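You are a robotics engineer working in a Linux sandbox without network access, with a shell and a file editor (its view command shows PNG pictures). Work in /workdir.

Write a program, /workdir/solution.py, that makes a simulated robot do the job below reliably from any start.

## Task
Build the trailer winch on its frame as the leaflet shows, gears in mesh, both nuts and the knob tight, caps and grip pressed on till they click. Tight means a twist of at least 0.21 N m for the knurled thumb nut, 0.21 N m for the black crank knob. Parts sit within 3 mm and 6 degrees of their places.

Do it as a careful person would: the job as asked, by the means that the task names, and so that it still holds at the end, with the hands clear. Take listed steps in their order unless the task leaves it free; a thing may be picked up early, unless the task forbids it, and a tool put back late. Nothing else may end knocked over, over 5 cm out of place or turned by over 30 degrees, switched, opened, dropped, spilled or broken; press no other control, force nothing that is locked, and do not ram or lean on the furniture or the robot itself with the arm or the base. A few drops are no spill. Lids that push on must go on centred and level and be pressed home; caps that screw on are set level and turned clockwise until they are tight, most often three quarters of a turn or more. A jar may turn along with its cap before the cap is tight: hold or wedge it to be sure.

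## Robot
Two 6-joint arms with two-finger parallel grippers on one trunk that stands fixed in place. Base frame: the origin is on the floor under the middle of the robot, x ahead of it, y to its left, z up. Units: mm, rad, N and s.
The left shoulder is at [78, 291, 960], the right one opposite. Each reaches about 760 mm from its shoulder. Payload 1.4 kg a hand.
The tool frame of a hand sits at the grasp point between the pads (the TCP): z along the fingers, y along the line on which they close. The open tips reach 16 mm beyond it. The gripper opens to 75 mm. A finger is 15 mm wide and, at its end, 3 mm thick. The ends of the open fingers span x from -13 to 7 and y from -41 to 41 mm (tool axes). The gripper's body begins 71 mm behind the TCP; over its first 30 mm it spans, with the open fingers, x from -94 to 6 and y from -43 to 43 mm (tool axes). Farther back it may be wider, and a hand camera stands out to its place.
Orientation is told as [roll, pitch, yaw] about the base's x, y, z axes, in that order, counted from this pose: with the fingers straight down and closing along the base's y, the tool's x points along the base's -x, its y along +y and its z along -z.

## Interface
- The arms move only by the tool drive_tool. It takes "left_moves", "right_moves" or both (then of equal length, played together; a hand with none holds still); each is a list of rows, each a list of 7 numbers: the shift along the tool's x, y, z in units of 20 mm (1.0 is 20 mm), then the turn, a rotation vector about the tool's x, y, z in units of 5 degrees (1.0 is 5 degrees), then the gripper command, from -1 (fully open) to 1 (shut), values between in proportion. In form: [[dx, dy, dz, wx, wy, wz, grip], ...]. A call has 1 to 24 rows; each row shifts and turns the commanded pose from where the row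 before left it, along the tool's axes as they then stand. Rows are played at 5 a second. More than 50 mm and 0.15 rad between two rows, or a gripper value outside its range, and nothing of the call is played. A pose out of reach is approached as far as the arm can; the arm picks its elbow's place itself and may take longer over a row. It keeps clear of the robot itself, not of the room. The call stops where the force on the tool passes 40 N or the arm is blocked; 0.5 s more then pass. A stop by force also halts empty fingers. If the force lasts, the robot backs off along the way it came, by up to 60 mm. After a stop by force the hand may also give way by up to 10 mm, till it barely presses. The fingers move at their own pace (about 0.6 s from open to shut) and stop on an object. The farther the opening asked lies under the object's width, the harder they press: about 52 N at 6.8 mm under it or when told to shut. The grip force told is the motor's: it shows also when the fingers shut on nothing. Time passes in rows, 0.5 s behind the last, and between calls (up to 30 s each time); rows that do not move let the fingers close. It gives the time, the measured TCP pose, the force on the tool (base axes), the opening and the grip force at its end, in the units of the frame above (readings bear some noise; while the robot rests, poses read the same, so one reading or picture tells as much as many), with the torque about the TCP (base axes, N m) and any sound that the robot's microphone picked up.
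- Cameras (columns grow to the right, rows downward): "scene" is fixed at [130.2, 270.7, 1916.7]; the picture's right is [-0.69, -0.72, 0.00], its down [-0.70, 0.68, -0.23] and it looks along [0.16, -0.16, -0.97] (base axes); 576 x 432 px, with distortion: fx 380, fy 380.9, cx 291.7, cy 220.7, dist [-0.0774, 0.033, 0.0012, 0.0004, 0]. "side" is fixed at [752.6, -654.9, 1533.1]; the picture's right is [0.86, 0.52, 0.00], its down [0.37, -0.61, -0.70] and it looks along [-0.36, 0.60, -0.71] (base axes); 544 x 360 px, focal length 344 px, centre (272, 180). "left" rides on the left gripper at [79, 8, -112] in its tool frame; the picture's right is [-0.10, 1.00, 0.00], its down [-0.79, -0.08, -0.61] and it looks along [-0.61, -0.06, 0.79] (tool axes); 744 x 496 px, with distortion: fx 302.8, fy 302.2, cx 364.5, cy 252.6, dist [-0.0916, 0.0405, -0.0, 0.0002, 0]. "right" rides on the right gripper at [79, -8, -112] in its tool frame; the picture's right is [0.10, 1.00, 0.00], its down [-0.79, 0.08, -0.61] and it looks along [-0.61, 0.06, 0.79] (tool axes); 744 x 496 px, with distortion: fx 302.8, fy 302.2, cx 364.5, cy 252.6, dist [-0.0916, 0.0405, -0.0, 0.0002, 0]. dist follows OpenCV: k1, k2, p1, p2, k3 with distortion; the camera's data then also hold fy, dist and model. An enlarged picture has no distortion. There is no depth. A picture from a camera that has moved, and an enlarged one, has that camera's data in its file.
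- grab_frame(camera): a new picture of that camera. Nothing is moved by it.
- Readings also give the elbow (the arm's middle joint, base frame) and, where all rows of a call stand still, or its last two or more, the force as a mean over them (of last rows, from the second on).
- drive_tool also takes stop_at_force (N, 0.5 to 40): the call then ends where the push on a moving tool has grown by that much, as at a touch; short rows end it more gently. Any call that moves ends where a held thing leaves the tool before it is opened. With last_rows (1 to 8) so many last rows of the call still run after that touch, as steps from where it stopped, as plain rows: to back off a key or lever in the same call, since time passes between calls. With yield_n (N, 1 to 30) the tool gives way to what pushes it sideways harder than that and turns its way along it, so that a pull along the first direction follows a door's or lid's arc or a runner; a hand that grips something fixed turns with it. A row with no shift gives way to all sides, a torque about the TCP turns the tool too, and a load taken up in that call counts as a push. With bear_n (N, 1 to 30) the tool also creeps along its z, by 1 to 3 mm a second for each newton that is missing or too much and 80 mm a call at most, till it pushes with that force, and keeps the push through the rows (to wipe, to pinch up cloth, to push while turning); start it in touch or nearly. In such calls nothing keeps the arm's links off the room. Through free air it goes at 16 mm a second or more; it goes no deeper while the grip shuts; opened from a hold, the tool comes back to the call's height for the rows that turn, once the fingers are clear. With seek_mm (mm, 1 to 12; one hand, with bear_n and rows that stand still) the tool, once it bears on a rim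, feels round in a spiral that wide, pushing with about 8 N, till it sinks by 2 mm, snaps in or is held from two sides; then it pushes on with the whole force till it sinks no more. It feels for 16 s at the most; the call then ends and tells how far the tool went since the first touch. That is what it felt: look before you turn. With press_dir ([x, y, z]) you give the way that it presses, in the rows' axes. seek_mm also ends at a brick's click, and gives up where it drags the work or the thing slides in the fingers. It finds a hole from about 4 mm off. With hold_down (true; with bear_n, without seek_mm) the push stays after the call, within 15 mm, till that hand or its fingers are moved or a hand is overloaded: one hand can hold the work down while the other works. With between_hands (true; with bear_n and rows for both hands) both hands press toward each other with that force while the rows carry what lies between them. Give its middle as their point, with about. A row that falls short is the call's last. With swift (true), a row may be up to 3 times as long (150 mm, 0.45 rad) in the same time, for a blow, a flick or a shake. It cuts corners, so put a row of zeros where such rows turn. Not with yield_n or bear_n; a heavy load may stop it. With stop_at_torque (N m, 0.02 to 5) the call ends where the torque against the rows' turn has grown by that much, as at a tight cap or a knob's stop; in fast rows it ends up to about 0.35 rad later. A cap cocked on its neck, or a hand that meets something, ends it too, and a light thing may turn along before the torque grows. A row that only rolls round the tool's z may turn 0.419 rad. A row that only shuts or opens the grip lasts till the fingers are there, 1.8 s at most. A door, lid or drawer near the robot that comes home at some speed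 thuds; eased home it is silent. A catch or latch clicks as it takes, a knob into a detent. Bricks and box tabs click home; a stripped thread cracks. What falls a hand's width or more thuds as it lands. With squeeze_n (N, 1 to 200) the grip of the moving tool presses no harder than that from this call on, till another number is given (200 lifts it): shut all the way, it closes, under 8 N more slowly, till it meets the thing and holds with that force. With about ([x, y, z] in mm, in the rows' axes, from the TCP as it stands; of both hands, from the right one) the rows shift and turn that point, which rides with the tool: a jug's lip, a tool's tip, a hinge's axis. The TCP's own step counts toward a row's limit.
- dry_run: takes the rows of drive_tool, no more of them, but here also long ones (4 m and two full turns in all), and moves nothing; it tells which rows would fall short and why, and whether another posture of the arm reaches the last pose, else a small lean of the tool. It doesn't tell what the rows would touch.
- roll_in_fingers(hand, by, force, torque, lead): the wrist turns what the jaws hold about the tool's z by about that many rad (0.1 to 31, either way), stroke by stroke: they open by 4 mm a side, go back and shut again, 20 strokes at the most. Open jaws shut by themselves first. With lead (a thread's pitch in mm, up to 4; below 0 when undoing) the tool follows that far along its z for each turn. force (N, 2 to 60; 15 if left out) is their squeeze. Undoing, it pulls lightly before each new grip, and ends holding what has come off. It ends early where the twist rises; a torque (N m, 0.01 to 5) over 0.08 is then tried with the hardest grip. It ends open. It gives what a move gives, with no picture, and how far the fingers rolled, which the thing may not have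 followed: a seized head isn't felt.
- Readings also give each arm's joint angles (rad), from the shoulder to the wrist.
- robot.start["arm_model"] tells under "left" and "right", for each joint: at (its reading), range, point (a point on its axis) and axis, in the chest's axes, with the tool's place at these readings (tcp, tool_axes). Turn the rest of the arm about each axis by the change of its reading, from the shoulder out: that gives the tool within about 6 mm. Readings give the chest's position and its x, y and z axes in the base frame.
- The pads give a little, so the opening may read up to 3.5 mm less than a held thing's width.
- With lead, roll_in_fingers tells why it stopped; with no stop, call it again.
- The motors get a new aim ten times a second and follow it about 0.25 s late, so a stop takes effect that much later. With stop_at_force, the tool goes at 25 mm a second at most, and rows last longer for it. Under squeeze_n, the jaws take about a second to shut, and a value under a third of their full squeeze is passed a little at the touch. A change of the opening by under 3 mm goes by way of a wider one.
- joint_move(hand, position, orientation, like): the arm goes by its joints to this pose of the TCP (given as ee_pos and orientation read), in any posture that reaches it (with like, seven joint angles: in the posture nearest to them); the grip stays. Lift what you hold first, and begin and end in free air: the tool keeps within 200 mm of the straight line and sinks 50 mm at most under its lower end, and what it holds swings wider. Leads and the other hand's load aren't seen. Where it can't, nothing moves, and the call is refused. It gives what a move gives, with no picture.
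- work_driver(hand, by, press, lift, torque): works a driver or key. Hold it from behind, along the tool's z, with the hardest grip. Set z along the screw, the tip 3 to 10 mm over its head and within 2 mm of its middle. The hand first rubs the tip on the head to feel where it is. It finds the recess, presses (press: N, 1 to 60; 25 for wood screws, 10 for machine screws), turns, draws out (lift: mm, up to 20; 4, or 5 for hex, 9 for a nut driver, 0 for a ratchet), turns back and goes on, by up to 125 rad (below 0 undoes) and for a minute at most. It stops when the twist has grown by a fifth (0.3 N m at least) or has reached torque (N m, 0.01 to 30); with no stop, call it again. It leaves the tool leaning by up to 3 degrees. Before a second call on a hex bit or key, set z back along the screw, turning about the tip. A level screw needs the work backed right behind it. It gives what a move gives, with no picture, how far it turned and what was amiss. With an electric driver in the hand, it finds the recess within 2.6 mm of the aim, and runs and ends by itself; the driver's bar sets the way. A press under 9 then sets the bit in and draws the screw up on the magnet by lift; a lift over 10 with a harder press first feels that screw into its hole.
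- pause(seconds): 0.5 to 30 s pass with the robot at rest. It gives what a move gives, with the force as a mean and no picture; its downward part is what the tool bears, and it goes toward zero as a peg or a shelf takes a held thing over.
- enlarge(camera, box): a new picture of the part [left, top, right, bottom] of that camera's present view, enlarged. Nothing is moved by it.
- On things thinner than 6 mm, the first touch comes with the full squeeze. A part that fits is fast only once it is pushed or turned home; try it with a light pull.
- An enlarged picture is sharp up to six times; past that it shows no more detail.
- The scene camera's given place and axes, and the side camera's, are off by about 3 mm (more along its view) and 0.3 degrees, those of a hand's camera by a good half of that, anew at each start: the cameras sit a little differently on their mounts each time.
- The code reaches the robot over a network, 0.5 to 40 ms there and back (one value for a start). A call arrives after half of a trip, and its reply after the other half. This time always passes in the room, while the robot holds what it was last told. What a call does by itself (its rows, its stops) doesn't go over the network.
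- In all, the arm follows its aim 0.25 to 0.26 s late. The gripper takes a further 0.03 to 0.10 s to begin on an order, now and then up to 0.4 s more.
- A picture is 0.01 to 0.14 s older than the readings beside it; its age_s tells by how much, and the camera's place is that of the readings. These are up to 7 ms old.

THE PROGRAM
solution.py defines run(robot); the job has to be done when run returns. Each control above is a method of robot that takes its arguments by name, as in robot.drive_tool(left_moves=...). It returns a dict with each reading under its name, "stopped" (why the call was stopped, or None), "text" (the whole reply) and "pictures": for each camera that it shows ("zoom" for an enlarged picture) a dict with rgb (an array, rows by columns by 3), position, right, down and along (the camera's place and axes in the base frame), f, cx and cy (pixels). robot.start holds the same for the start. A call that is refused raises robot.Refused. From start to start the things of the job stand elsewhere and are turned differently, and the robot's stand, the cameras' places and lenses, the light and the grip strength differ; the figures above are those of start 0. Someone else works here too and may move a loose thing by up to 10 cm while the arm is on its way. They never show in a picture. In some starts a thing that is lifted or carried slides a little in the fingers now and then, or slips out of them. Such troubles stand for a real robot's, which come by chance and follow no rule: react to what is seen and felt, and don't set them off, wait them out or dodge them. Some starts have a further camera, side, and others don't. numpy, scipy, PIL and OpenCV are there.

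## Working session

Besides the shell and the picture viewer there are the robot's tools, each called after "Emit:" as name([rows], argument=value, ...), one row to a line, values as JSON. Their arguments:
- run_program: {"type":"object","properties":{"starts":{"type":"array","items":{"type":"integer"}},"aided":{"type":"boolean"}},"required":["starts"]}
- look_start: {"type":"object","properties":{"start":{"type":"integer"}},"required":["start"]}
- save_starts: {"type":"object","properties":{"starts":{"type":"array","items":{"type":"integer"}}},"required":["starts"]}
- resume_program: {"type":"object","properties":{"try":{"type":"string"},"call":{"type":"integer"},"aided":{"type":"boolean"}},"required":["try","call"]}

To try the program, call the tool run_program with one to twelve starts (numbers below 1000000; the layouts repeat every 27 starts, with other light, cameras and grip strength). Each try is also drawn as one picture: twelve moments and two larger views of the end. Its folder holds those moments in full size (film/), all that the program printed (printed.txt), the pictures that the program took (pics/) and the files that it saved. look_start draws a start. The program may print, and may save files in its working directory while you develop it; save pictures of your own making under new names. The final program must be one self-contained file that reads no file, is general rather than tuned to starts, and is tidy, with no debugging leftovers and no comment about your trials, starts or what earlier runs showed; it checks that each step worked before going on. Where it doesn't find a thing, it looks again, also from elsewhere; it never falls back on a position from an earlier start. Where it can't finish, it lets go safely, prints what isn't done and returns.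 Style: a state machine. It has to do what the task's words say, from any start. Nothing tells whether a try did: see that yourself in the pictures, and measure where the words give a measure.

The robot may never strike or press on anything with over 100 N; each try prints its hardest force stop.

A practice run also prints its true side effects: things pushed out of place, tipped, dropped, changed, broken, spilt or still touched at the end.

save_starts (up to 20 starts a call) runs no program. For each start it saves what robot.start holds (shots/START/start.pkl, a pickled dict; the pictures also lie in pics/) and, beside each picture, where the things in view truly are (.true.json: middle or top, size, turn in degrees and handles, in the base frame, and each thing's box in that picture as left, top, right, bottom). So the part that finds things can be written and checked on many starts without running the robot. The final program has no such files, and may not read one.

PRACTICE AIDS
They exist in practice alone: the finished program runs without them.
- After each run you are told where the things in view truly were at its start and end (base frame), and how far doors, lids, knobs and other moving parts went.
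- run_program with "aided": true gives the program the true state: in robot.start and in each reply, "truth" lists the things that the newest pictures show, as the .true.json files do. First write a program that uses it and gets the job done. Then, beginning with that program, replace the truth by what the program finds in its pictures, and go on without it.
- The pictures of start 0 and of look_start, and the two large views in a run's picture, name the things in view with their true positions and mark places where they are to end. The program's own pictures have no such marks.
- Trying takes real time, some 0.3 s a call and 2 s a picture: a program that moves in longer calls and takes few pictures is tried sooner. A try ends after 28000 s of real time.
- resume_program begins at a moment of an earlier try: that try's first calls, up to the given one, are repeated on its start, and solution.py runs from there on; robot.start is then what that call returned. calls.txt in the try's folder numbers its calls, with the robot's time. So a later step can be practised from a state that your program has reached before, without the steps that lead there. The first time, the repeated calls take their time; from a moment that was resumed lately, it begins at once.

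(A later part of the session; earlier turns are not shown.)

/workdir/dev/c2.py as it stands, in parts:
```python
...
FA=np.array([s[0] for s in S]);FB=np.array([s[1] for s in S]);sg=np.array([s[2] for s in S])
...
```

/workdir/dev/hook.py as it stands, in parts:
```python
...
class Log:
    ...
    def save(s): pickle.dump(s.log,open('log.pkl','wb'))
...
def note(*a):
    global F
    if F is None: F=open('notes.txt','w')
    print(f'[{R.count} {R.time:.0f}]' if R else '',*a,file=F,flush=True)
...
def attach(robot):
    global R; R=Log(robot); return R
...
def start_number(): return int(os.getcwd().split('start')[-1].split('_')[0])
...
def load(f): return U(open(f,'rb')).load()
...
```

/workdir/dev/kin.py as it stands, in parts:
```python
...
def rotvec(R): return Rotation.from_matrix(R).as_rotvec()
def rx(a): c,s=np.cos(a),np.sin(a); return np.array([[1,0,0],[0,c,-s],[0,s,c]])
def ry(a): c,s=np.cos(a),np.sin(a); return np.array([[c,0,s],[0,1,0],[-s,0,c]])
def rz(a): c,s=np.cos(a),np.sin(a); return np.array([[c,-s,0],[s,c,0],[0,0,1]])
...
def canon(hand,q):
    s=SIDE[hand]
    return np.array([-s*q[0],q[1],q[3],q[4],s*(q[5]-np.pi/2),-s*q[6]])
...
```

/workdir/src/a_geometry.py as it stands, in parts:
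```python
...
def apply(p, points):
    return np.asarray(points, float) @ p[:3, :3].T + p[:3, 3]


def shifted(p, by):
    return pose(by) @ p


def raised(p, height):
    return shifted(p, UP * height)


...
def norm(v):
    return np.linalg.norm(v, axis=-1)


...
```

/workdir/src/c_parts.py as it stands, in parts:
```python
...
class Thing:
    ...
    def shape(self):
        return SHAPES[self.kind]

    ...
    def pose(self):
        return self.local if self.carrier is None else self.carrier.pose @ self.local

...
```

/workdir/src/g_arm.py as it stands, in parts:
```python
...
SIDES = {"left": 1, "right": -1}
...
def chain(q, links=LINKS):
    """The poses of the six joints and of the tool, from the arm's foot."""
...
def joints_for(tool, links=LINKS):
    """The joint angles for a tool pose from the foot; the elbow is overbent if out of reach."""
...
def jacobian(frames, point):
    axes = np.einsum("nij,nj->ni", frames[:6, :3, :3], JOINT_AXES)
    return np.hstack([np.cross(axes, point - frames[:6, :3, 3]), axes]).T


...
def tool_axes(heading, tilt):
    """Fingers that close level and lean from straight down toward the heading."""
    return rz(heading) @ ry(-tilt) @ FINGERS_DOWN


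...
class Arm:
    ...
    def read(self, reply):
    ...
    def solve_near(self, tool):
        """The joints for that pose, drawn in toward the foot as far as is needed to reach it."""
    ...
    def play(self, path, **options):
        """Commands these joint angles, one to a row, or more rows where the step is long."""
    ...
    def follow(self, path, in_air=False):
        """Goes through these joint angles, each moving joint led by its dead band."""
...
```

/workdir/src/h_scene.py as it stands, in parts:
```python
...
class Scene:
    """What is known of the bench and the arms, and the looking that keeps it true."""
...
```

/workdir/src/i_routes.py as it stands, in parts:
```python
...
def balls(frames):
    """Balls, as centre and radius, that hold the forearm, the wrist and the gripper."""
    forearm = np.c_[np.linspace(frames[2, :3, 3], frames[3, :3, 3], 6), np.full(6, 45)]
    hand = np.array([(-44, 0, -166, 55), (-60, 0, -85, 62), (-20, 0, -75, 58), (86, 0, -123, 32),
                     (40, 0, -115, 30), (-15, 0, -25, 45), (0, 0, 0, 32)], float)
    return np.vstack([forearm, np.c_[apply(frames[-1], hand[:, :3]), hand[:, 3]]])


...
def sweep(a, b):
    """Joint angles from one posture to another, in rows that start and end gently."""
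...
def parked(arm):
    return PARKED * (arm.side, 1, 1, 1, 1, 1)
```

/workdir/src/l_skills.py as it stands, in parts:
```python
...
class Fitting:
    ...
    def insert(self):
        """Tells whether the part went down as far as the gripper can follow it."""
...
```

```bash
cd /workdir && cat > dev/c3.py <<'E'
exec(open('dev/c2.py').read().split('# capsules')[0])
# which of my balls are closest at the hits with large gap
names=['e','f1','f2','f3','f4','wp','wr','palmB','palmF','cam','brk','fing','tcp']
for a,b,s in S:
    if s<0:
        A,Bb=balls(a),balls(b); d=cdist(A[:,:3],Bb[:,:3])-A[:,3:]-Bb[:,3]; i,j=np.unravel_index(d.argmin(),d.shape)
        if d.min()>8: print(round(d.min()),names[i],names[j],'in a3',apply(inv(a[3]),Bb[j,:3]),'in a6',apply(inv(a[6]),Bb[j,:3]),'in b3',apply(inv(b[3]),A[i,:3]),'in b6',apply(inv(b[6]),A[i,:3]))
rng=np.random.default_rng(0)
C0=[(2,0,0,60,45),(2,0,0,130,45),(2,0,0,190,45),(2,0,0,252,45),(3,0,0,40,40),(3,-50,0,74,40),(4,0,0,0,35),(5,0,0,40,35),(6,-44,0,-90,45),(6,-44,0,-70,35),(6,-10,0,-35,30),(6,0,0,0,20),(6,86,0,-123,20),(6,0,0,-100,20)]
idx=[c[0] for c in C0]; x0=np.array([c[1:] for c in C0],float).ravel()
def bl(F,x):
    x=x.reshape(-1,4); return np.einsum('nkij,kj->nki',F[:,idx],np.c_[x[:,:3],np.ones(len(x))])[...,:3],x[:,3]
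def gap(x):
    a,r=bl(FA,x);b,_=bl(FB,x); d=norm(a[:,:,None]-b[:,None])-r[:,None]-r; return d.reshape(len(d),-1).min(1)
W=np.tile([.1,.1,.1,.1],len(idx)); R=[]
for k in range(12):
  R.append(least_squares(lambda x:np.r_[np.minimum(gap(x)*sg,0),W*(x-x0)],x0+rng.normal(size=len(x0))*np.tile([20,20,20,3],len(idx)),loss='soft_l1',f_scale=4,max_nfev=40))
R.sort(key=lambda r:r.cost)
for r in R[:2]:
  print(r.cost);print(np.c_[idx,r.x.reshape(-1,4)]); v=np.minimum(gap(r.x)*sg,0); print('missed hits',np.sort(v[sg<0])[:12],'false hits',np.sort(v[sg>0])[:12])
E
python3 dev/c3.py
```

```text
22 wp e in a3 [-104.6   23.2  -32.6] in a6 [-128.5 -116.6 -212.3] in b3 [232.5 108.5  70.8] in b6 [ 169.1  143.  -167.8]
30 palmB f2 in a3 [-142.3   45.6  104.4] in a6 [-136.2 -110.1 -115.1] in b3 [117.6 110.2 104.2] in b6 [  55.4  126.5 -134.3]
9 palmB palmF in a3 [-136.4  -49.8  134.6] in a6 [-117.6  114.9  -87.9] in b3 [ 87.5 109.  162.4] in b6 [ 48.3 108.7 -82.6]
10 cam cam in a3 [  21.2 -127.7  141.7] in a6 [  79.8  -71.9 -137.3] in b3 [ 18.8 170.9 166.4] in b6 [ 140.    49.9 -124.5]
18 cam palmF in a3 [   2.6 -137.7  116. ] in a6 [  58.3 -100.2 -150.8] in b3 [-18.9  93.8 204.7] in b6 [ 67.2  62.5 -66.5]
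13 wr wr in a3 [ -36.7 -117.6   82. ] in a6 [ -36.3 -121.2 -188.4] in b3 [-104.8   60.    99.8] in b6 [ -20.7  121.  -158. ]
20 wr palmB in a3 [  16.5 -136.1   75.8] in a6 [  28.8 -114.4 -186.3] in b3 [-140.8  -14.3  155.5] in b6 [-86.  134.7 -84. ]
12 palmB palmF in a3 [-83.6 -99.5 113.1] in a6 [-110.6 -112.8 -130.8] in b3 [-77.3  83.3 217.8] in b6 [ 40.3 114.7 -51. ]
21 brk cam in a3 [  23.8 -106.   159.6] in a6 [  56.3  -81.1 -116.4] in b3 [-16.2 159.3 149.2] in b6 [ 112.7   76.9 -137.8]
19 palmB palmF in a3 [ -84.5 -108.   152.3] in a6 [ -66.9 -138.1  -93.4] in b3 [-92.8  89.2 186.4] in b6 [ 32.1 128.2 -82.8]
11 palmF palmF in a3 [ -12.2 -101.2  217.6] in a6 [  -3.9 -122.9  -46.6] in b3 [-92.5  71.1 148.1] in b6 [   6.   118.  -114.6]
17 palmB palmF in a3 [ -49.9 -117.1  169.5] in a6 [ -58.4 -137.   -86.7] in b3 [-110.5   62.6  183.4] in b6 [  1.1 135.4 -78.3]
16 palmB wr in a3 [ -39.5 -153.4  136.8] in a6 [-120.4 -117.4  -69.4] in b3 [-116.    53.6  110.9] in b6 [ -27.6  130.4 -145.6]
19 palmB palmF in a3 [ -29.2 -127.4  124.2] in a6 [ -39.4 -132.5 -121.2] in b3 [-115.4   39.5  213.3] in b6 [-13.7 135.  -43.3]
38 wr wr in a3 [ -91.9 -113.2   99.2] in a6 [ -47.5 -145.1 -195.4] in b3 [-88.1 114.8 105.4] in b6 [  35.9  124.7 -167.7]
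10 wr palmB in a3 [ -39.  -112.4  119. ] in a6 [ -31.2 -125.9 -154.1] in b3 [-103.6   44.2  143. ] in b6 [ -23.4  118.7 -112.1]
17 wr palmB in a3 [-125.8  -41.6   52.6] in a6 [ -24.8 -131.7 -183.8] in b3 [ 20.7 179.1 156.7] in b6 [-146.    74.2  -13.3]
9 palmB palmB in a3 [-139.1  -22.6  108.2] in a6 [-183.6   15.6 -130.3] in b3 [ 46.3 149.6 207.9] in b6 [-90.7  75.1  19.8]
27 palmB palmB in a3 [-73.2 205.5 100.3] in a6 [-174.2  -32.9    7.5] in b3 [131.9 106.7 141.5] in b6 [-44.1 147.5 -58.8]
391.58492612056074
[[   2.   -14.6   21.3   25.5   52.9]
 [   2.   -38.6   -2.9  118.9   47.6]
 [   2.    -1.4  -11.1  189.2   45.7]
 [   2.     9.2   -4.9  241.7   35.4]
 [   3.    -4.5   -1.4   14.    49.2]
 [   3.   -68.3    0.8   78.8   33.8]
 [   4.   -31.2   -4.8    8.8    4.2]
 [   5.    -9.    -4.1    7.3   34.5]
 [   6.   -84.8   36.9  -67.2   16.6]
 [   6.   -20.3   70.8  -84.     7.5]
 [   6.    27.9   22.9  -48.1   23.6]
 [   6.   -35.5  -27.2  -19.7   10.2]
 [   6.    83.    -4.5 -127.9   13.8]
 [   6.    -6.     2.9  -95.7   16.6]]
missed hits [-18.2 -12.2  -6.1  -5.6  -3.9  -3.5  -3.4  -3.2  -2.8  -2.7  -2.6  -2.5] false hits [-11.6  -8.2  -7.9  -4.6  -3.7  -3.2  -3.   -2.8  -2.5  -2.4  -2.2  -2.1]
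404.02351730443826
[[   2.   -24.3    5.5   60.9   56.4]
 [   2.    -0.1   -6.5  140.4   34.4]
 [   2.    -3.5    1.9  256.7   50.7]
 [   2.   -16.6   52.6  276.2   27.8]
 [   3.     5.7   -3.    52.3   37.8]
 [   3.   -67.6    1.6   81.6   34.4]
 [   4.    -0.5   -1.4    2.7   32.8]
 [   5.    -0.8  -19.    10.    31.5]
 [   6.   -83.7   45.1  -71.5    8.3]
 [   6.   -69.4    1.8  -64.1   21.1]
 [   6.     4.   -16.   -39.5    1. ]
 [   6.   -41.5   46.2   38.8   13.2]
 [   6.    86.1   -0.4 -111.9    6.7]
 [   6.   -12.1    3.9 -107.1   12.5]]
missed hits [-19.5 -16.2  -8.2  -7.1  -7.   -5.6  -3.2  -3.1  -2.9  -2.7  -2.6  -2.6] false hits [-8.5 -4.3 -3.8 -3.7 -3.6 -3.6 -3.3 -2.8 -2.8 -2.7 -2.7 -2.4]
```

```bash
cd /workdir && cat > solution.py <<'E'
import sys; sys.path.insert(0,'/workdir/dev')
import hook,os,pickle,json,traceback,kin
from l_skills import *
def run(robot):
    robot=hook.attach(robot); s=hook.start_number(); rng=np.random.default_rng(s); D=[]
    try:
        sc=Scene(robot); a=sc.arms[s%2]
        if s%2: sc.arms[0].follow(sweep(sc.arms[0].q,parked(sc.arms[0])))
        sg=np.array([1,1,-1,1,1,1.]); K={v:a.friction*0.8 for v in range(4)}; K[3]=K[3]*0
        for n in range(32):
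            v=n%4
            if n%8==0:
                base=pose((rng.uniform(400,500),a.side*rng.uniform(-20,200),930),tool_axes(-a.side*rng.uniform(0,1),rng.uniform(0,0.6)))
                a.follow(sweep(a.q,a.solve_near(raised(base,25))))
            g=shifted(base,rng.uniform(-15,15,3)); q=a.solve_near(g); a.follow([a.solve_near(raised(g,25)),q]); E=[a.q-q]
            for it in range(3):
                k=K[v]; f=a.friction
                if v==0: rows=[-f-0.015]*2+[k]*2
                if v==1: rows=[-f-0.025]+[k]*2
                if v==2: rows=[-f-0.02]*2+[k-0.012,k,k,k]
                if v==3: rows=[k+f*(-1)**i*am for i,am in enumerate(np.linspace(1.8,0.7,10))]+[k]
                a.play([q+r*sg for r in rows]+([q] if v<3 else [])); e=a.q-q; E.append(e); K[v]=k-0.8*e*sg
            D.append((v,q,np.array(E),K[v].copy()))
    except Exception: note(traceback.format_exc())
    finally: robot.save(); pickle.dump(D,open('D.pkl','wb'))
E
cat > dev/s1.py <<'E'
import sys,pickle,glob; sys.path[:0]=['src','dev']
from g_arm import *
np.set_printoptions(precision=1,suppress=True,linewidth=200)
D=sum((pickle.load(open(f,'rb')) for f in sorted(glob.glob(f'runs/{sys.argv[1]}_start*/D.pkl'))),[])
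for v in sorted({d[0] for d in D}):
    S=[d for d in D if d[0]==v]; E=np.array([d[2] for d in S]); X=np.array([d[2]@jacobian(chain(d[1]),chain(d[1])[-1,:3,3])[:3].T for d in S])
    print('variant',v,'K',np.mean([d[3] for d in S],0)*1e3,'+-',np.std([d[3] for d in S],0)*1e3)
    for it in range(E.shape[1]): print('  ',it,np.sqrt((E[:,it]**2).mean(0))*1e3,'xy',np.percentile(norm(X[:,it,:2]),[50,80,100]),'z',np.percentile(abs(X[:,it,2]),[50,80,100]))
E
```

```text
(no output)
```

Emit:
run_program(starts=[0,1,2,3])

```text
start 0: the program ran to its end; ended at 233 s after 132 calls; force stops 0; side effects: none; picture: runs/017_start0/film.png
truly, at the start (base frame, mm): nylon thrust washer middle [337.0, 473.0, 760.0], turned -88.0 degrees; nylon thrust washer middle [338.0, 417.0, 760.0], turned -88.0 degrees; geared strap drum middle [599.0, 124.0, 765.0], turned -6.0 degrees; drum cheek middle [596.0, 285.0, 746.0], turned -173.0 degrees; pinion shaft middle [559.0, -45.0, 809.0], turned -128.0 degrees; ratchet ring middle [322.0, 553.0, 745.0], turned -22.0 degrees; red pawl middle [623.0, -127.0, 745.0], turned 139.0 degrees; spacer tube middle [362.0, 1.0, 775.0], turned -31.0 degrees; spacer tube middle [401.0, -257.0, 775.0], turned 161.0 degrees; upper side plate middle [442.0, 514.0, 756.0], turned -78.0 degrees; bronze bush middle [365.0, 255.0, 746.0], turned 122.0 degrees; winch crank middle [493.0, -198.0, 765.0], turned -69.0 degrees; knurled thumb nut middle [433.0, -45.0, 747.0], turned -30.0 degrees; knurled thumb nut middle [636.0, 4.0, 747.0], turned 112.0 degrees; black crank knob middle [553.0, -373.0, 748.0], turned 40.0 degrees; yellow pawl cap middle [442.0, -303.0, 746.0], turned -103.0 degrees
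truly, at the end (base frame, mm): nylon thrust washer middle [337.0, 473.0, 760.0], turned -88.0 degrees; nylon thrust washer middle [338.0, 417.0, 760.0], turned -88.0 degrees; geared strap drum middle [599.0, 124.0, 765.0], turned -6.0 degrees; drum cheek middle [596.0, 285.0, 746.0], turned -173.0 degrees; pinion shaft middle [559.0, -45.0, 809.0], turned -128.0 degrees; ratchet ring middle [322.0, 553.0, 745.0], turned -22.0 degrees; red pawl middle [623.0, -127.0, 745.0], turned 139.0 degrees; spacer tube middle [362.0, 1.0, 775.0], turned -31.0 degrees; spacer tube middle [401.0, -257.0, 775.0], turned 161.0 degrees; upper side plate middle [442.0, 514.0, 756.0], turned -78.0 degrees; bronze bush middle [365.0, 255.0, 746.0], turned 122.0 degrees; winch crank middle [493.0, -198.0, 765.0], turned -69.0 degrees; knurled thumb nut middle [433.0, -45.0, 747.0], turned -30.0 degrees; knurled thumb nut middle [636.0, 4.0, 747.0], turned 112.0 degrees; black crank knob middle [553.0, -373.0, 748.0], turned 40.0 degrees; yellow pawl cap middle [442.0, -303.0, 746.0], turned -103.0 degrees

start 1: the program ran to its end; ended at 238 s after 133 calls; force stops 0; side effects: none; picture: runs/017_start1/film.png
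truly, at the start (base frame, mm): nylon thrust washer middle [352.0, 271.0, 760.0], turned -95.0 degrees; nylon thrust washer middle [347.0, 215.0, 760.0], turned -95.0 degrees; geared strap drum middle [343.0, 65.0, 765.0], turned -62.0 degrees; drum cheek middle [681.0, 391.0, 746.0], turned 65.0 degrees; pinion shaft middle [511.0, -220.0, 809.0], turned -80.0 degrees; ratchet ring middle [375.0, 466.0, 745.0], turned 110.0 degrees; red pawl middle [585.0, -145.0, 745.0], turned 159.0 degrees; spacer tube middle [328.0, -44.0, 775.0], turned -157.0 degrees; spacer tube middle [558.0, -380.0, 775.0], turned -124.0 degrees; upper side plate middle [453.0, 294.0, 756.0], turned -80.0 degrees; bronze bush middle [358.0, 385.0, 746.0], turned -43.0 degrees; winch crank middle [381.0, -380.0, 765.0], turned 151.0 degrees; knurled thumb nut middle [446.0, -255.0, 747.0], turned 63.0 degrees; knurled thumb nut middle [616.0, -388.0, 747.0], turned -17.0 degrees; black crank knob middle [626.0, -233.0, 748.0], turned 72.0 degrees; yellow pawl cap middle [385.0, -451.0, 746.0], turned -26.0 degrees
truly, at the end (base frame, mm): nylon thrust washer middle [352.0, 271.0, 760.0], turned -95.0 degrees; nylon thrust washer middle [347.0, 215.0, 760.0], turned -95.0 degrees; geared strap drum middle [343.0, 65.0, 765.0], turned -62.0 degrees; drum cheek middle [681.0, 391.0, 746.0], turned 65.0 degrees; pinion shaft middle [511.0, -220.0, 809.0], turned -80.0 degrees; ratchet ring middle [375.0, 466.0, 745.0], turned 110.0 degrees; red pawl middle [585.0, -145.0, 745.0], turned 159.0 degrees; spacer tube middle [328.0, -44.0, 775.0], turned -157.0 degrees; spacer tube middle [558.0, -380.0, 775.0], turned -124.0 degrees; upper side plate middle [453.0, 294.0, 756.0], turned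 -80.0 degrees; bronze bush middle [358.0, 385.0, 746.0], turned -43.0 degrees; winch crank middle [381.0, -380.0, 765.0], turned 151.0 degrees; knurled thumb nut middle [446.0, -255.0, 747.0], turned 63.0 degrees; knurled thumb nut middle [616.0, -388.0, 747.0], turned -17.0 degrees; black crank knob middle [626.0, -233.0, 748.0], turned 72.0 degrees; yellow pawl cap middle [385.0, -451.0, 746.0], turned -26.0 degrees

start 2: the program ran to its end; ended at 234 s after 132 calls; force stops 0; side effects: none; picture: runs/017_start2/film.png
truly, at the start (base frame, mm): nylon thrust washer middle [319.0, 336.0, 760.0], turned -114.0 degrees; nylon thrust washer middle [297.0, 285.0, 760.0], turned -114.0 degrees; geared strap drum middle [299.0, 80.0, 765.0], turned -43.0 degrees; drum cheek middle [602.0, 244.0, 746.0], turned 99.0 degrees; pinion shaft middle [488.0, -184.0, 809.0], turned -80.0 degrees; ratchet ring middle [269.0, 429.0, 745.0], turned 118.0 degrees; red pawl middle [576.0, -211.0, 745.0], turned -48.0 degrees; spacer tube middle [429.0, -391.0, 775.0], turned -121.0 degrees; spacer tube middle [615.0, -331.0, 775.0], turned 117.0 degrees; upper side plate middle [417.0, 343.0, 756.0], turned -103.0 degrees; bronze bush middle [361.0, 545.0, 746.0], turned 120.0 degrees; winch crank middle [376.0, -228.0, 765.0], turned -68.0 degrees; knurled thumb nut middle [529.0, -78.0, 747.0], turned -178.0 degrees; knurled thumb nut middle [441.0, -340.0, 747.0], turned -167.0 degrees; black crank knob middle [546.0, -370.0, 748.0], turned 76.0 degrees; yellow pawl cap middle [573.0, -481.0, 746.0], turned -137.0 degrees
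truly, at the end (base frame, mm): nylon thrust washer middle [319.0, 336.0, 760.0], turned -114.0 degrees; nylon thrust washer middle [297.0, 285.0, 760.0], turned -114.0 degrees; geared strap drum middle [299.0, 80.0, 765.0], turned -43.0 degrees; drum cheek middle [602.0, 244.0, 746.0], turned 99.0 degrees; pinion shaft middle [488.0, -184.0, 809.0], turned -80.0 degrees; ratchet ring middle [269.0, 429.0, 745.0], turned 118.0 degrees; red pawl middle [576.0, -211.0, 745.0], turned -48.0 degrees; spacer tube middle [429.0, -391.0, 775.0], turned -121.0 degrees; spacer tube middle [615.0, -331.0, 775.0], turned 117.0 degrees; upper side plate middle [417.0, 343.0, 756.0], turned -103.0 degrees; bronze bush middle [361.0, 545.0, 746.0], turned 120.0 degrees; winch crank middle [376.0, -228.0, 765.0], turned -68.0 degrees; knurled thumb nut middle [529.0, -78.0, 747.0], turned -178.0 degrees; knurled thumb nut middle [441.0, -340.0, 747.0], turned -167.0 degrees; black crank knob middle [546.0, -370.0, 748.0], turned 76.0 degrees; yellow pawl cap middle [573.0, -481.0, 746.0], turned -137.0 degrees

start 3: the program ran to its end; ended at 237 s after 133 calls; force stops 0; side effects: none; picture: runs/017_start3/film.png
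truly, at the start (base frame, mm): nylon thrust washer middle [324.0, 256.0, 760.0], turned -79.0 degrees; nylon thrust washer middle [335.0, 201.0, 760.0], turned -79.0 degrees; geared strap drum middle [602.0, 155.0, 765.0], turned -7.0 degrees; drum cheek middle [620.0, 336.0, 746.0], turned 115.0 degrees; pinion shaft middle [523.0, -190.0, 809.0], turned -121.0 degrees; ratchet ring middle [326.0, 85.0, 745.0], turned -18.0 degrees; red pawl middle [418.0, -336.0, 745.0], turned 147.0 degrees; spacer tube middle [373.0, -7.0, 775.0], turned 81.0 degrees; spacer tube middle [366.0, -311.0, 775.0], turned 1.0 degrees; upper side plate middle [422.0, 372.0, 756.0], turned -92.0 degrees; bronze bush middle [349.0, 470.0, 746.0], turned -128.0 degrees; winch crank middle [404.0, -188.0, 765.0], turned 97.0 degrees; knurled thumb nut middle [602.0, -154.0, 747.0], turned 162.0 degrees; knurled thumb nut middle [572.0, -279.0, 747.0], turned 117.0 degrees; black crank knob middle [512.0, -323.0, 748.0], turned -123.0 degrees; yellow pawl cap middle [461.0, -187.0, 746.0], turned -99.0 degrees
truly, at the end (base frame, mm): nylon thrust washer middle [324.0, 256.0, 760.0], turned -79.0 degrees; nylon thrust washer middle [335.0, 201.0, 760.0], turned -79.0 degrees; geared strap drum middle [602.0, 155.0, 765.0], turned -7.0 degrees; drum cheek middle [620.0, 336.0, 746.0], turned 115.0 degrees; pinion shaft middle [523.0, -190.0, 809.0], turned -121.0 degrees; ratchet ring middle [326.0, 85.0, 745.0], turned -18.0 degrees; red pawl middle [418.0, -336.0, 745.0], turned 147.0 degrees; spacer tube middle [373.0, -7.0, 775.0], turned 81.0 degrees; spacer tube middle [366.0, -311.0, 775.0], turned 1.0 degrees; upper side plate middle [422.0, 372.0, 756.0], turned -92.0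 degrees; bronze bush middle [349.0, 470.0, 746.0], turned -128.0 degrees; winch crank middle [404.0, -188.0, 765.0], turned 97.0 degrees; knurled thumb nut middle [602.0, -154.0, 747.0], turned 162.0 degrees; knurled thumb nut middle [572.0, -279.0, 747.0], turned 117.0 degrees; black crank knob middle [512.0, -323.0, 748.0], turned -123.0 degrees; yellow pawl cap middle [461.0, -187.0, 746.0], turned -99.0 degrees
```

```bash
cd /workdir; python3 dev/s1.py 017; cat runs/017*/notes.txt | head
```

```text
variant 0 K [ 8.9 20.7 32.1 18.2 11.7  6.8] +- [ 3.3 14.  65.3 35.   2.6  2.1]
   0 [ 2.7  7.9 11.4  7.3  1.9  2.7] xy [1.5 2.1 4.1] z [1.6 3.2 5. ]
   1 [2.1 6.5 9.6 6.1 2.4 2.5] xy [1.1 1.7 3.8] z [ 1.4  2.3 13.4]
   2 [ 1.7  5.6 12.8  8.1  2.   2.4] xy [0.9 1.4 3.6] z [0.9 1.4 8.1]
   3 [ 1.8  5.4 14.7  8.4  2.4  2.4] xy [0.7 1.5 4. ] z [ 0.6  1.6 10.5]
variant 1 K [ 9.2 16.7 20.2 10.8 10.7  6.9] +- [ 3.4 10.5 49.7 21.8  2.7  2.9]
   0 [ 2.3  8.3 16.4  9.1  2.8  3.2] xy [1.6 2.5 4.2] z [1.2 3.3 7. ]
   1 [ 2.3  6.7 13.2  8.2  2.9  2.7] xy [1.1 1.7 2.7] z [0.9 2.1 4.4]
   2 [2.2 4.1 9.3 5.1 2.8 2.8] xy [0.9 1.4 4. ] z [1.  1.7 4.1]
   3 [ 1.9  4.4 12.9  6.   2.6  2.5] xy [1.1 1.9 3.9] z [0.9 1.9 8.3]
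variant 2 K [ 6.5 17.3 29.7 19.  13.2  6.7] +- [ 3.7 19.4 82.  38.8  3.   2.7]
   0 [ 2.5 11.3 16.2  9.4  2.   2.8] xy [1.6 2.1 3.8] z [1.6 3.1 7.8]
   1 [ 2.   6.  10.1  4.8  2.8  2.8] xy [1.2 2.  5.2] z [1.2 2.5 8.1]
   2 [ 1.9  5.4 16.5  8.2  2.9  2.6] xy [0.8 1.8 5.3] z [ 1.2  2.2 12.7]
   3 [ 2.1  7.1 18.1 11.2  2.3  2.6] xy [0.8 2.  3.6] z [0.9 2.5 7.6]
variant 3 K [-0.3 -2.3  2.  -0.   0.3 -0. ] +- [ 1.7  5.6 10.3  6.5  1.2  1.8]
   0 [ 2.4  9.1 16.5  9.5  2.4  2.8] xy [1.6 2.  3.5] z [1.9 3.4 5.6]
   1 [2.  4.9 9.  5.  2.1 2.7] xy [0.8 1.3 2.3] z [1.  1.8 3.4]
   2 [1.5 3.5 4.9 3.8 2.2 2.4] xy [0.7 1.2 2.2] z [0.7 1.5 3. ]
   3 [1.4 3.5 6.2 4.1 1.7 2.8] xy [0.6 1.1 1.8] z [0.5 1.3 2. ]cat: 'runs/017*/notes.txt': No such file or directory
```

```bash
cd /workdir && python3 - <<'E'
import sys,pickle,glob; sys.path[:0]=['src','dev']
from g_arm import *
np.set_printoptions(precision=1,suppress=True,linewidth=220)
for f in sorted(glob.glob('runs/017_start*/D.pkl')):
    D=pickle.load(open(f,'rb'))
    for v,q,E,K in D:
        if v in(0,3) and q[2]<0.75: print(f[13:15],v,'elbow %.2f'%q[2],E[:,2]*1e3,K[2].round(3),norm((E@jacobian(chain(q),chain(q)[-1,:3,3])[:2].T)))
D=pickle.load(open('runs/017_start0/D.pkl','rb'))
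for v,q,E,K in D:
    if v in (0,3) and q[2]>0.75: print(v,'%.2f'%q[2],*(e*1e3 for e in E[1:]),'K',K*1e3)
E
sed -i 's/S=\[d for d in D if d\[0\]==v\]/S=[d for d in D if d[0]==v and d[1][2]>0.6]/' dev/s1.py; python3 dev/s1.py 017
```

```text
t0 0 elbow 0.73 [-13.7   6.   -1.3  -7.4] 0.001 [1.2 1.6 0.4 0.2]
t1 0 elbow 0.71 [2.1 1.2 2.7 0.3] 0.01 [1.1 1.2 0.8 0.1]
t1 3 elbow 0.57 [-46.  -10.9   1.  -17.4] -0.022 [3.3 2.3 2.2 1.3]
t1 3 elbow 0.67 [-33.7  13.3   2.8  -9.1] -0.017 [3.5 0.2 0.7 1. ]
t2 3 elbow 0.64 [24.5  5.1  8.5  0.6] 0.011 [1.6 0.6 0.3 0.3]
t2 0 elbow 0.59 [36.4 -5.5  6.  39.5] 0.051 [1.5 2.1 0.8 2.1]
t2 3 elbow 0.73 [  1.2 -10.4  -5.8   4.1] 0.002 [0.5 0.6 0.8 0.4]
t3 0 elbow 0.71 [10.  19.7  6.4 45.8] 0.079 [4.1 2.2 0.2 3.2]
t3 3 elbow 0.57 [-18.7  40.    8.4 -15.6] 0.037 [2.8 2.2 1.8 1.8]
t3 0 elbow 0.60 [23.8 37.7 58.5 43.4] 0.191 [0.8 1.3 1.7 1.1]
t3 3 elbow 0.71 [ 51.9  -4.7  -4.9 -11. ] 0.021 [2.  1.7 0.8 0.5]
0 0.77 [-3.1 -6.9  3.9 -7.1 -3.9  1. ] [-1.  -2.6 -4.3  4.9 -3.4 -1.9] [-2.6  7.7 -9.1  8.8 -2.4  3.4] K [ 9.3 13.4  3.6  4.4 15.8  4.4]
3 0.76 [-0.3  2.8  0.2  3.6 -2.2  2.7] [-0.2  1.3 -3.5  2.6  1.1  0.8] [ 0.4 -2.5  9.3 -9.5 -0.5 -5.5] K [ 0.1 -1.3  4.7  2.6  1.2  1.6]
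3 0.85 [-1.   3.8 -5.9  2.7  0.6  3. ] [  0.2   6.3 -13.9   7.3  -1.1  -0.8] [ 0.6 -2.   5.   0.3  1.6 -0.4] K [ 0.2 -7.9 -7.  -5.6  0.3  0.1]
0 1.23 [-0.5 -4.2  5.5 -4.2  1.  -0.4] [ 1.6  1.9 -8.5  5.9  1.   1.8] [-0.9  1.2 -1.   5.1 -2.2 -3.1] K [ 9.6 10.6 -1.7 -6.2 17.9  6.9]
3 1.20 [ 0.5  2.2  6.9 -5.7 -1.8  1. ] [-2.1 -3.8 -0.6  1.6  1.6 -2.9] [ 0.1 -2.6  4.5 -4.5  0.6  1.2] K [ 1.4 -4.5  1.6  1.2 -0.   0.7]
0 1.23 [-1.6 -0.5 -0.6 -1.   6.   0.6] [-1.5  0.2 -1.3 -0.3 -3.2  0.6] [-1.6 -0.1 -1.3  1.1  0.  -2.2] K [13.4 10.9 -4.3 -6.  15.6  7.7]
3 1.25 [ 2.1  2.2 -4.8  3.  -2.7  1.4] [ 0.4  1.4 -2.7  1.4  2.3 -2.2] [ 3.5  1.1 -2.8  4.4 -4.   1. ] K [-3.3 -8.3 -6.7 -5.9  3.4  0.5]
0 1.07 [ 1.9 -3.4  2.8  0.8  3.4  1.2] [ 0.4 -0.  -2.7 -1.1  2.9  1.8] [ 1.3 -1.8 -3.8  3.  -2.3  2.7] K [10.5 15.1 -7.3 -8.2 12.3  3.2]
3 1.07 [-1.3 -2.3  4.7 -3.   0.2  6.1] [-2.  -2.9  0.5  4.2  3.4 -5.6] [-0.1  0.2  4.9 -3.7  0.1  4.2] K [-0.7 -4.3  1.4 -3.8  0.5 -3.3]
0 1.08 [-0.4  6.2 -3.   5.4 -0.4 -2. ] [ 0.9 -5.  10.7 -6.3 -1.6  0.3] [ 2.9  0.9 -5.7  2.6  2.5  1.3] K [ 7.7 13.4 -5.7 -9.5 11.9  3.5]
3 0.99 [-0.   2.8 -4.   1.   0.4  1.3] [-1.3 -2.1 -0.6 -1.7 -1.  -2.9] [ 1.4  0.2 -7.5  6.9 -1.5 -0.2] K [-0.8 -5.  -8.3 -8.8  2.2 -1.8]
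0 1.83 [ 0.1  0.3  2.8 -0.6 -5.   2.4] [ 0.3 -2.9  3.2 -1.5 -0.3 -4.2] [-1.6  2.   0.9  0.3  2.5  2.7] K [ 8.7 13.8 -0.2 -8.1 14.1  2.8]
3 1.73 [ 1.2  1.1  3.7  0.1 -3.2 -2.3] [-0.3 -1.3  4.6 -5.1  3.2 -2.4] [-0.5 -0.8 -5.1  5.2  0.3  1. ] K [-1.1 -4.3 -5.8 -8.9  2.   1.1]
0 1.77 [ 0.1  0.3  2.9 -2.   0.4 -3.9] [ 1.9  2.8 -3.7 -0.4 -2.   1.4] [ 0.3  2.6 -0.6 -1.4  2.6 -1.3] K [ 6.9  9.2 -1.3 -5.  13.3  5.8]
3 1.82 [ 3.1  3.  -0.2 -2.2 -3.7  0.1] [-1.4  3.1 -3.  -2.4  1.5 -1.7] [-1.5 -2.8  6.9 -3.4  2.4  0.5] K [-1.3 -6.9 -2.8 -2.6  1.7  1.9]
variant 0 K [ 9.  20.3 31.5 17.8 11.6  6.8] +- [ 3.4 14.1 66.2 35.5  2.7  2.1]
   0 [2.7 6.8 9.5 6.7 1.9 2.7] xy [1.5 2.2 4.1] z [1.4 3.4 5. ]
   1 [2.  6.3 9.7 6.1 2.4 2.2] xy [1.1 1.7 3.8] z [ 1.3  2.2 13.4]
   2 [ 1.7  5.5 13.   8.1  1.9  2.4] xy [1.  1.4 3.6] z [0.9 1.4 8.1]
   3 [ 1.8  5.1 13.1  7.8  2.4  2.5] xy [0.7 1.5 4. ] z [ 0.5  1.4 10.5]
variant 1 K [ 9.  17.8 22.7 11.9 10.6  6.8] +- [ 3.2  8.4 48.5 21.3  2.8  2.9]
   0 [ 2.2  7.2 13.9  8.2  2.9  3.2] xy [1.6 2.5 4.2] z [1.2 3.5 7. ]
   1 [ 2.4  4.8 10.2  6.3  2.9  2.7] xy [1.2 1.7 2.7] z [1.  2.1 4.4]
   2 [2.2 3.5 8.9 4.6 2.8 2.8] xy [0.9 1.4 4. ] z [1.  1.8 4.1]
   3 [ 2.   3.7 11.3  5.5  2.7  2.5] xy [1.  1.7 3.9] z [0.9 1.8 8.3]
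variant 2 K [ 6.6 18.  31.  19.1 13.2  6.7] +- [ 3.5 15.9 79.6 37.8  3.   2.8]
   0 [ 2.4  8.7 12.1  8.1  2.   2.8] xy [1.6 2.  3.4] z [1.4 2.4 6. ]
   1 [2.  5.1 9.  4.7 2.8 2.6] xy [1.2 1.8 5.2] z [1.2 2.4 8.1]
   2 [ 2.   4.1 12.6  6.7  3.   2.7] xy [0.7 1.5 5.3] z [ 1.   1.9 12.7]
   3 [ 2.2  4.8 12.6  8.3  2.3  2.6] xy [0.9 1.9 2.4] z [0.9 2.3 7.6]
variant 3 K [-0.3 -2.3  1.7 -0.6  0.3 -0.1] +- [1.6 4.2 7.2 4.5 1.3 1.8]
   0 [ 2.1  8.5 14.4  8.8  2.5  2.6] xy [1.5 1.8 3.5] z [1.9 3.7 5.6]
   1 [1.9 3.9 5.4 4.  2.1 2.7] xy [0.7 1.2 2.2] z [1.  1.7 3.4]
   2 [1.4 2.8 4.8 3.5 2.2 2.5] xy [0.7 1.2 1.7] z [0.7 1.3 1.9]
   3 [1.4 2.2 4.8 3.9 1.5 2.9] xy [0.5 1.  1.7] z [0.5 1.3 1.8]
```

```bash
cd /workdir && python3 - <<'E'
import sys,pickle,glob; sys.path[:0]=['src','dev']
from g_arm import *
import kin
np.set_printoptions(precision=2,suppress=True,linewidth=220)
for s in range(4):
    L=pickle.load(open(f'runs/017_start{s}/log.pkl','rb')); h=['left','right'][s%2]; F=pose((60,300*SIDES[h],960)); R=[]
    for n,k,r in L:
        ro,p,y=r[h+'_orientation']; P=pose(r[h+'_ee_pos'],rz(y)@ry(p)@rx(ro)@FINGERS_DOWN); q=kin.canon(h,r[h+'_joint angles']); T=F@chain(q)[-1]
        R.append(np.r_[P[:3,3]-T[:3,3],rotvec(P@inv(T))*1e3,(joints_for(inv(F)@P)-q)*1e3])
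    R=np.array(R); print(R.mean(0),'\n',R.std(0))
print([r['right_joint angles'] for n,k,r in L[20:26]]); print([r['left_joint angles'] for n,k,r in L[20:26]]); print([r['left_ee_pos']+r['left_orientation'] for n,k,r in L[20:26]])
print(np.unique(np.array([r['right_joint angles'] for n,k,r in L[3:30]])[:,6]).round(4)*1000)
E
```

```text
[ 0.01 -0.   -0.02  0.04  0.17 -0.08  0.03  0.24 -0.32  0.26 -0.08  0.12] 
 [0.23 0.28 0.29 0.84 1.13 0.96 0.73 1.11 1.66 1.34 0.82 0.82]
[-0.02  0.04 -0.05 -0.14  0.12  0.13  0.13  0.13 -0.01  0.03 -0.06 -0.04] 
 [0.23 0.26 0.3  0.82 1.06 0.97 0.68 1.15 1.99 1.43 0.8  0.81]
[ 0.03  0.02 -0.01 -0.07 -0.02 -0.    0.08 -0.02  0.08 -0.1  -0.05  0.07] 
 [0.24 0.28 0.29 0.94 1.05 1.01 0.69 1.26 1.96 1.59 0.85 0.96]
[-0.   -0.03 -0.   -0.01  0.11 -0.13 -0.09  0.08 -0.14  0.17  0.05  0.05] 
 [0.24 0.29 0.32 0.78 1.16 0.91 0.69 1.19 2.01 1.44 0.79 0.91]
[[0.668, 0.485, 0.0, 1.379, 0.925, 1.525, -0.127], [0.667, 0.494, 0.0, 1.374, 0.927, 1.525, -0.124], [0.632, 0.438, 0.0, 1.422, 0.929, 1.515, -0.157], [0.63, 0.447, 0.0, 1.412, 0.932, 1.513, -0.162], [0.628, 0.443, 0.0, 1.414, 0.935, 1.511, -0.161], [0.628, 0.445, 0.0, 1.415, 0.929, 1.51, -0.157]]
[[-1.499, 0.045, 0.0, 1.684, 1.396, 1.571, -0.003], [-1.499, 0.045, 0.0, 1.684, 1.396, 1.571, -0.003], [-1.499, 0.045, 0.0, 1.684, 1.396, 1.571, -0.003], [-1.499, 0.045, 0.0, 1.684, 1.396, 1.571, -0.003], [-1.497, 0.045, 0.0, 1.684, 1.396, 1.571, -0.003], [-1.497, 0.045, 0.0, 1.684, 1.396, 1.571, -0.003]]
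[[77.2, 542.8, 1003.2, 0.0, -0.016, 1.496], [77.2, 542.8, 1003.2, 0.0, -0.016, 1.496], [77.2, 542.8, 1003.2, 0.0, -0.016, 1.496], [77.2, 542.8, 1003.2, 0.0, -0.016, 1.496], [77.3, 542.8, 1003.2, 0.0, -0.016, 1.496], [77.4, 542.8, 1003.3, 0.0, -0.016, 1.496]]
[-162. -161. -157. -150. -145. -143. -141. -138. -136. -134. -131. -129. -127. -124. -120. -117. -115.]
```

```bash
cd /workdir
grep -h REPLY runs/01[3-5]*/notes.txt | sed 's/^\[[0-9 ]*\]//' | cut -c1-420 | sed 's/[0-9.]\+/#/g' | sort | uniq -c | sort -rn | head; python3 - <<'E'
import pickle,numpy as np
L=pickle.load(open('/workdir/runs/015_start2/log.pkl','rb'))
rows=sum(len(k.get('left_moves',k.get('right_moves')))*0.2+0.5 for n,k,r in L if n=='drive_tool'); print(rows, sum(n=='drive_tool' for n,k,r in L), sum(n!='drive_tool' for n,k,r in L))
print(L[-1][2].keys()); print([r['text'] for n,k,r in L if n=='drive_tool'][40])
E
sed -n 95,175p runs/015_start2/notes.txt | cut -c1-170
```

```text
     31    REPLY left hand out of reach, approached as far as the arm can: row # (row #: the arm would meet the other arm; short by # mm and # rad)
      3    REPLY right hand out of reach, approached as far as the arm can: row # (row #: the arm would meet the other arm; short by # mm and # rad)
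      2    REPLY left hand out of reach, approached as far as the arm can: row # (row #: the arm would meet the robot's body; short by # mm and # rad)
      1    REPLY stops so far: #, the hardest at # N stopped in row # (left hand): the force on the tool passed its limit at # N (the readings are from after the stop); the commanded pose is now the measured one
      1    REPLY stops so far: # stopped in row # (right hand): the arm was blocked (hand on something outside); the commanded pose is now the measured one
379.5 221 82
dict_keys(['stopped', 'text', '5.55 times; it has an f, cx and cy of its own', 'truth'])
time_s: 118.3
left_ee_pos: [424.4, 46.9, 787.4]
left_orientation: [0.052, 0.04, 0.194]
left_contact_force: [1.2, -0.2, -0.8]
left_torque: [0.04, 0.0, 0.02]
left_grip_width: 31.1
left_grip_force: 27.7
left_joint angles: [0.545, 1.04, 0.0, 1.042, 1.122, 1.583, 0.738]
left_elbow: [273.5, 170.5, 1092.6]
right_ee_pos: [204.8, -0.7, 970.8]
right_orientation: [-0.023, -1.081, 0.272]
right_contact_force: [0.8, -0.9, -0.5]
right_torque: [0.03, 0.01, 0.02]
right_grip_width: 75.0
right_grip_force: 0.1
right_joint angles: [1.487, -0.115, 0.0, 2.213, 0.499, 2.559, 0.93]
right_elbow: [58.2, -311.8, 1223.6]
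left joints allow a turn about the tool's z of: [2.793, -1.222]
chest position: [-0.0, -0.0, 960.1]
chest axes: [[1.0, 0.0, 0.0], [0.0, 1.0, 0.0], [0.0, 0.0, 1.0]]
[35 68]   shake [ 0.5  5.2 -4.3  1.6 -0.5  3.3]
[36 70]   shake [ 2.   1.1  1.3 -0.3  2.4 -5.2]
[36 70]   step [-1.7 -5.9  7.2] [ 5.9 14.2 10.9 11.8 10.4  9.3]
[37 71]   step [-2.   1.2 -2.8] [ 5.9 14.2 10.9 11.8 10.4  9.3]
[38 72]   take err [-0.26 -0.13 -1.2 ]
[39 73]   width 31.1 of 32 27.5 [ 0.09 -0.54 -1.2 ]
[41 75]    fit ['washer'] 233 sup 0.39 odd 2.3 [-0.5   0.03 -0.23  1.08 -0.9  -0.67] 
[41 75]    fit ['washer'] 233 sup 0.40 odd 0.3 [-0.45 -0.1   0.63 -0.09 -2.07  0.5 ] wide
[41 75]      TRUTH washer err [-5.24  4.73 -0.66] yaw 0.0 [299.0, 284.0, 787.0] [785.0, 789.0] lean 1.1
[41 75]   route left [-1. -1. 12. 20. 40.] 16
[42 80]   vantage right moves 0.52
[42 80]   route right [40.] 13
[44 84]    fit ['frame'] 483 sup 0.50 odd 9.5 [-1.96 -0.95  0.44  0.25 -0.08  0.01] 
[44 84]    fit ['washer'] 243 sup 0.04 odd 0.1 [-0.02 -0.01 -0.04 -0.24 -0.12  0.02] 
[44 84]    fit ['washer'] 243 sup 0.42 odd 3.1 [ 2.62 -3.33 -1.02  0.25  0.79  0.08] wide
[44 84]    fit ['washer'] 246 sup 0.42 odd 0.0 [-0.02 -0.   -0.08 -0.01  0.09 -0.43] 
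[44 84]      TRUTH washer err [-5.26  3.4  -0.79] yaw 0.0 [417.0, 44.0, 873.0] [872.0, 875.0] lean 0.6
[45 84]    fit ['frame'] 204 sup 0.41 odd 6.0 [ 0.49  2.92 -0.18  0.16  0.25  0.47] 
[45 84]    fit ['washer'] 202 sup 0.41 odd 0.9 [ 0.16  0.   -0.13 -0.8   0.18  0.27] 
[45 84]    fit ['washer'] 202 sup 0.46 odd 16.7 [-0.24 -6.63  0.42 12.87  2.07  4.39] wide
[45 84]      TRUTH washer err [-5.31  3.53 -0.74] yaw 0.0 [417.0, 44.0, 873.0] [872.0, 875.0] lean 0.9
[45 84]   off [-3.27  2.92 24.21  0.46 -0.75  1.05] sd [0.35 0.24 0.25]
[47 88]   shake [ -0.1  -3.3  12.9 -11.2  -0.5   0.8]
[48 90]   shake [ 0.3 -2.4  6.6 -0.3  3.8 -0.8]
[48 90]   step [-4.9 -4.1  1. ] [ 6.2 13.3 10.8 12.2 10.7  9. ]
[49 91]   step [3.  7.9 1. ] [ 6.2 13.3 10.8 12.2 10.7  9. ]
[50 92]   step [-5.8 -5.9  1. ] [ 6.2 13.3 10.8 12.2 10.7  9. ]
[51 92]   step [4.4 6.8 1.1] [ 6.2 13.3 10.8 12.2 10.7  9. ]
[53 93]    fit ['frame'] 270 sup 0.54 odd 13.0 [ 1.13  0.71  0.56 -0.01  0.09  0.08] 
[53 93]    fit ['washer'] 255 sup 0.02 odd 1.2 [-0.1   0.08  0.58  0.43 -0.3   0.05] 
[53 93]    fit ['washer'] 255 sup 0.39 odd 3.3 [-2.95  3.38  0.51  0.73 -0.49 -0.88] wide
[53 93]    fit ['washer'] 252 sup 0.39 odd 0.0 [-0.02  0.01  0.14 -0.16 -0.1   0.15] 
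[53 93]      TRUTH washer err [-5.23  4.36 -0.04] yaw 0.0 [424.0, 36.0, 855.0] [853.0, 857.0] lean 1.1
[54 93]    fit ['frame'] 263 sup 0.45 odd 3.5 [ 0.06  0.02 -0.07  0.36  0.21  0.17] 
[54 93]    fit ['washer'] 197 sup 0.45 odd 4.3 [-0.16 -0.76  0.66 -1.66 -0.23 -0.05] 
[54 93]    fit ['washer'] 197 sup 0.45 odd 0.3 [-0.17 -0.76  1.02 -1.68 -0.36 -0.01] wide
[54 93]      TRUTH washer err [-4.87  4.33 -0.79] yaw 0.0 [424.0, 36.0, 855.0] [853.0, 857.0] lean 1.5
[54 93]   off [ 5.81 -2.15  6.16 -0.61 -1.38  0.41] sd [0.34 0.22 0.23]
[55 96]   shake [  0.2   6.7 -11.4   7.1  -4.7   0.3]
[56 98]   shake [-1.2  1.6 -0.8  3.6  0.4  0.8]
[56 98]   step [-3.   2.9 -2. ] [ 6.2 13.3 10.8 12.2 10.7  9. ]
[57 99]   step [ 5.7 -3.6 -1.6] [ 6.2 13.3 10.8 12.2 10.7  9. ]
[58 100]   step [-7.1  2.3 -0.2] [ 6.2 13.3 10.8 12.2 10.7  9. ]
[59 101]   step [ 3.4 -5.2 -1.6] [ 6.2 13.3 10.8 12.2 10.7  9. ]
[61 102]    fit ['frame'] 214 sup 0.57 odd 8.8 [-0.7  -0.48  0.1   0.1  -0.17 -0.04] 
[61 102]    fit ['washer'] 232 sup 0.40 odd 5.8 [ 0.33 -0.08 -0.74  0.74  0.07 -0.35] 
[61 102]    fit ['washer'] 232 sup 0.41 odd 0.5 [ 0.18 -0.09 -0.37 -0.43  1.91 -2.81] wide
[61 102]      TRUTH washer err [-5.83  3.3  -1.01] yaw 0.0 [420.0, 40.0, 854.0] [852.0, 856.0] lean 0.5
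[62 102]    fit ['frame'] 305 sup 0.42 odd 2.6 [ 0.06 -0.22  0.46 -0.05  0.16 -0.01] 
[62 102]    fit ['washer'] 194 sup 0.47 odd 3.2 [ 0.25 -0.09 -0.15 -1.23  0.11  0.  ] 
[62 102]    fit ['washer'] 194 sup 0.47 odd 0.1 [ 0.31 -0.08  0.2  -1.24 -0.21  0.1 ] wide
[62 102]      TRUTH washer err [-5.92  3.41 -0.99] yaw 0.0 [420.0, 40.0, 854.0] [852.0, 856.0] lean 0.6
[62 102]   off [ 0.13 -0.48  4.95 -0.34 -0.47  0.19] sd [0.3  0.19 0.19]
[62 102]   step [-5.2  1.6  3.3] [ 6.2 13.3 10.8 12.2 10.7  9. ]
[63 104]   step [8.2 1.  3.6] [ 6.2 13.3 10.8 12.2 10.7  9. ]
[64 104]   step [-8.2  1.8  3.3] [ 6.2 13.3 10.8 12.2 10.7  9. ]
[65 105]   step [6.  0.4 3.6] [ 6.2 13.3 10.8 12.2 10.7  9. ]
[66 106]   lined up [-1.25 -0.22 88.65 -0.17 -0.18  0.18] [0.7, 0.4, -0.2] 31.1
[67 108]   sunk [-1.3  -0.86 86.05 -0.17 -0.18  0.07] [-1.4, 1.1, -0.8] 31.1
[68 109]   lowered [ 0.8  -0.36 75.52 -0.08 -0.46 -0.21] [1.1, -1.1, 0.0] 31.1
[69 113]   lowered [ 0.55  0.25 11.92 -0.14  0.    0.16] [-2.8, 2.1, 0.4] 31.1
[71 118]   wiggled [ 1.36  0.56 10.4  -0.1  -0.31 -0.11] [1.2, -0.2, -0.8] 31.1
[73 124]   wiggled [ 0.25 -0.39  8.62 -0.11 -0.3  -0.06] [-2.1, 0.8, 0.6] 31.1
[77 128]    fit ['washer'] 235 sup 0.59 odd 0.6 [-0.25  0.44 -0.11 -0.26 -0.02 -0.32] 
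[77 128]    fit ['washer'] 235 sup 0.58 odd 2.0 [-0.88  0.49 -0.15 -0.25  2.33 -7.31] wide
[77 128]      TRUTH washer err [-5.81  3.86 -0.3 ] yaw 0.0 [420.0, 40.0, 765.0] [764.0, 767.0] lean 0.1
[78 128]    fit ['washer'] 212 sup 0.54 odd 1.1 [-0.14 -0.09  2.5  -0.28  0.03  0.08] 
[78 128]    fit ['washer'] 212 sup 0.53 odd 0.9 [-0.23 -0.1   2.48 -0.36  0.85 -0.34] wide
[78 128]      TRUTH washer err [-5.75  3.76 -0.41] yaw 0.0 [420.0, 40.0, 765.0] [764.0, 767.0] lean 0.1
[78 128]   CHECK washer[np.True_, np.True_] [ 0.24 -0.1   0.04  0.06 -0.12  0.27] [1.1, -0.6, -0.4] 41.0
[78 128] CHECKPOINT drum
[78 128] plan drum take 0.0 put 0.0 direct 0.0
[78 128]   -> left tilt 10 cost 0.0 True heading -43 -30 [292.64  84.32 739.79] [414.05  43.92 765.8 ]
[78 128]   route left [23.] 9
[80 136]    fit ['drum'] 1260 sup 0.38 odd 11.2 [-0.66 -0.49  2.31  0.28 -0.15  0.01] 
[80 136]    fit ['drum'] 1260 sup 0.38 odd 9.4 [-0.66 -0.49  2.32  0.28 -0.15  0.01] wide
[80 136]      TRUTH drum err [-6.4   4.29  0.21] yaw 0.3 [299.0, 80.0, 765.0] [740.0, 791.0] lean 0.0
[82 138]    fit ['drum'] 1264 sup 0.35 odd 3.3 [-0.2   0.1   1.07 -0.03 -0.07  0.03] 
[82 138]      TRUTH drum err [-6.4   4.29  0.19] yaw 0.3 [299.0, 80.0, 765.0] [740.0, 791.0] lean 0.0
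[83 140]   shake [ 2.6 -8.8 -0.9 -4.5  1.7 -0. ]
[84 142]   shake [ 1.   0.4 -3.7  3.2  0.7 -1.5]
```

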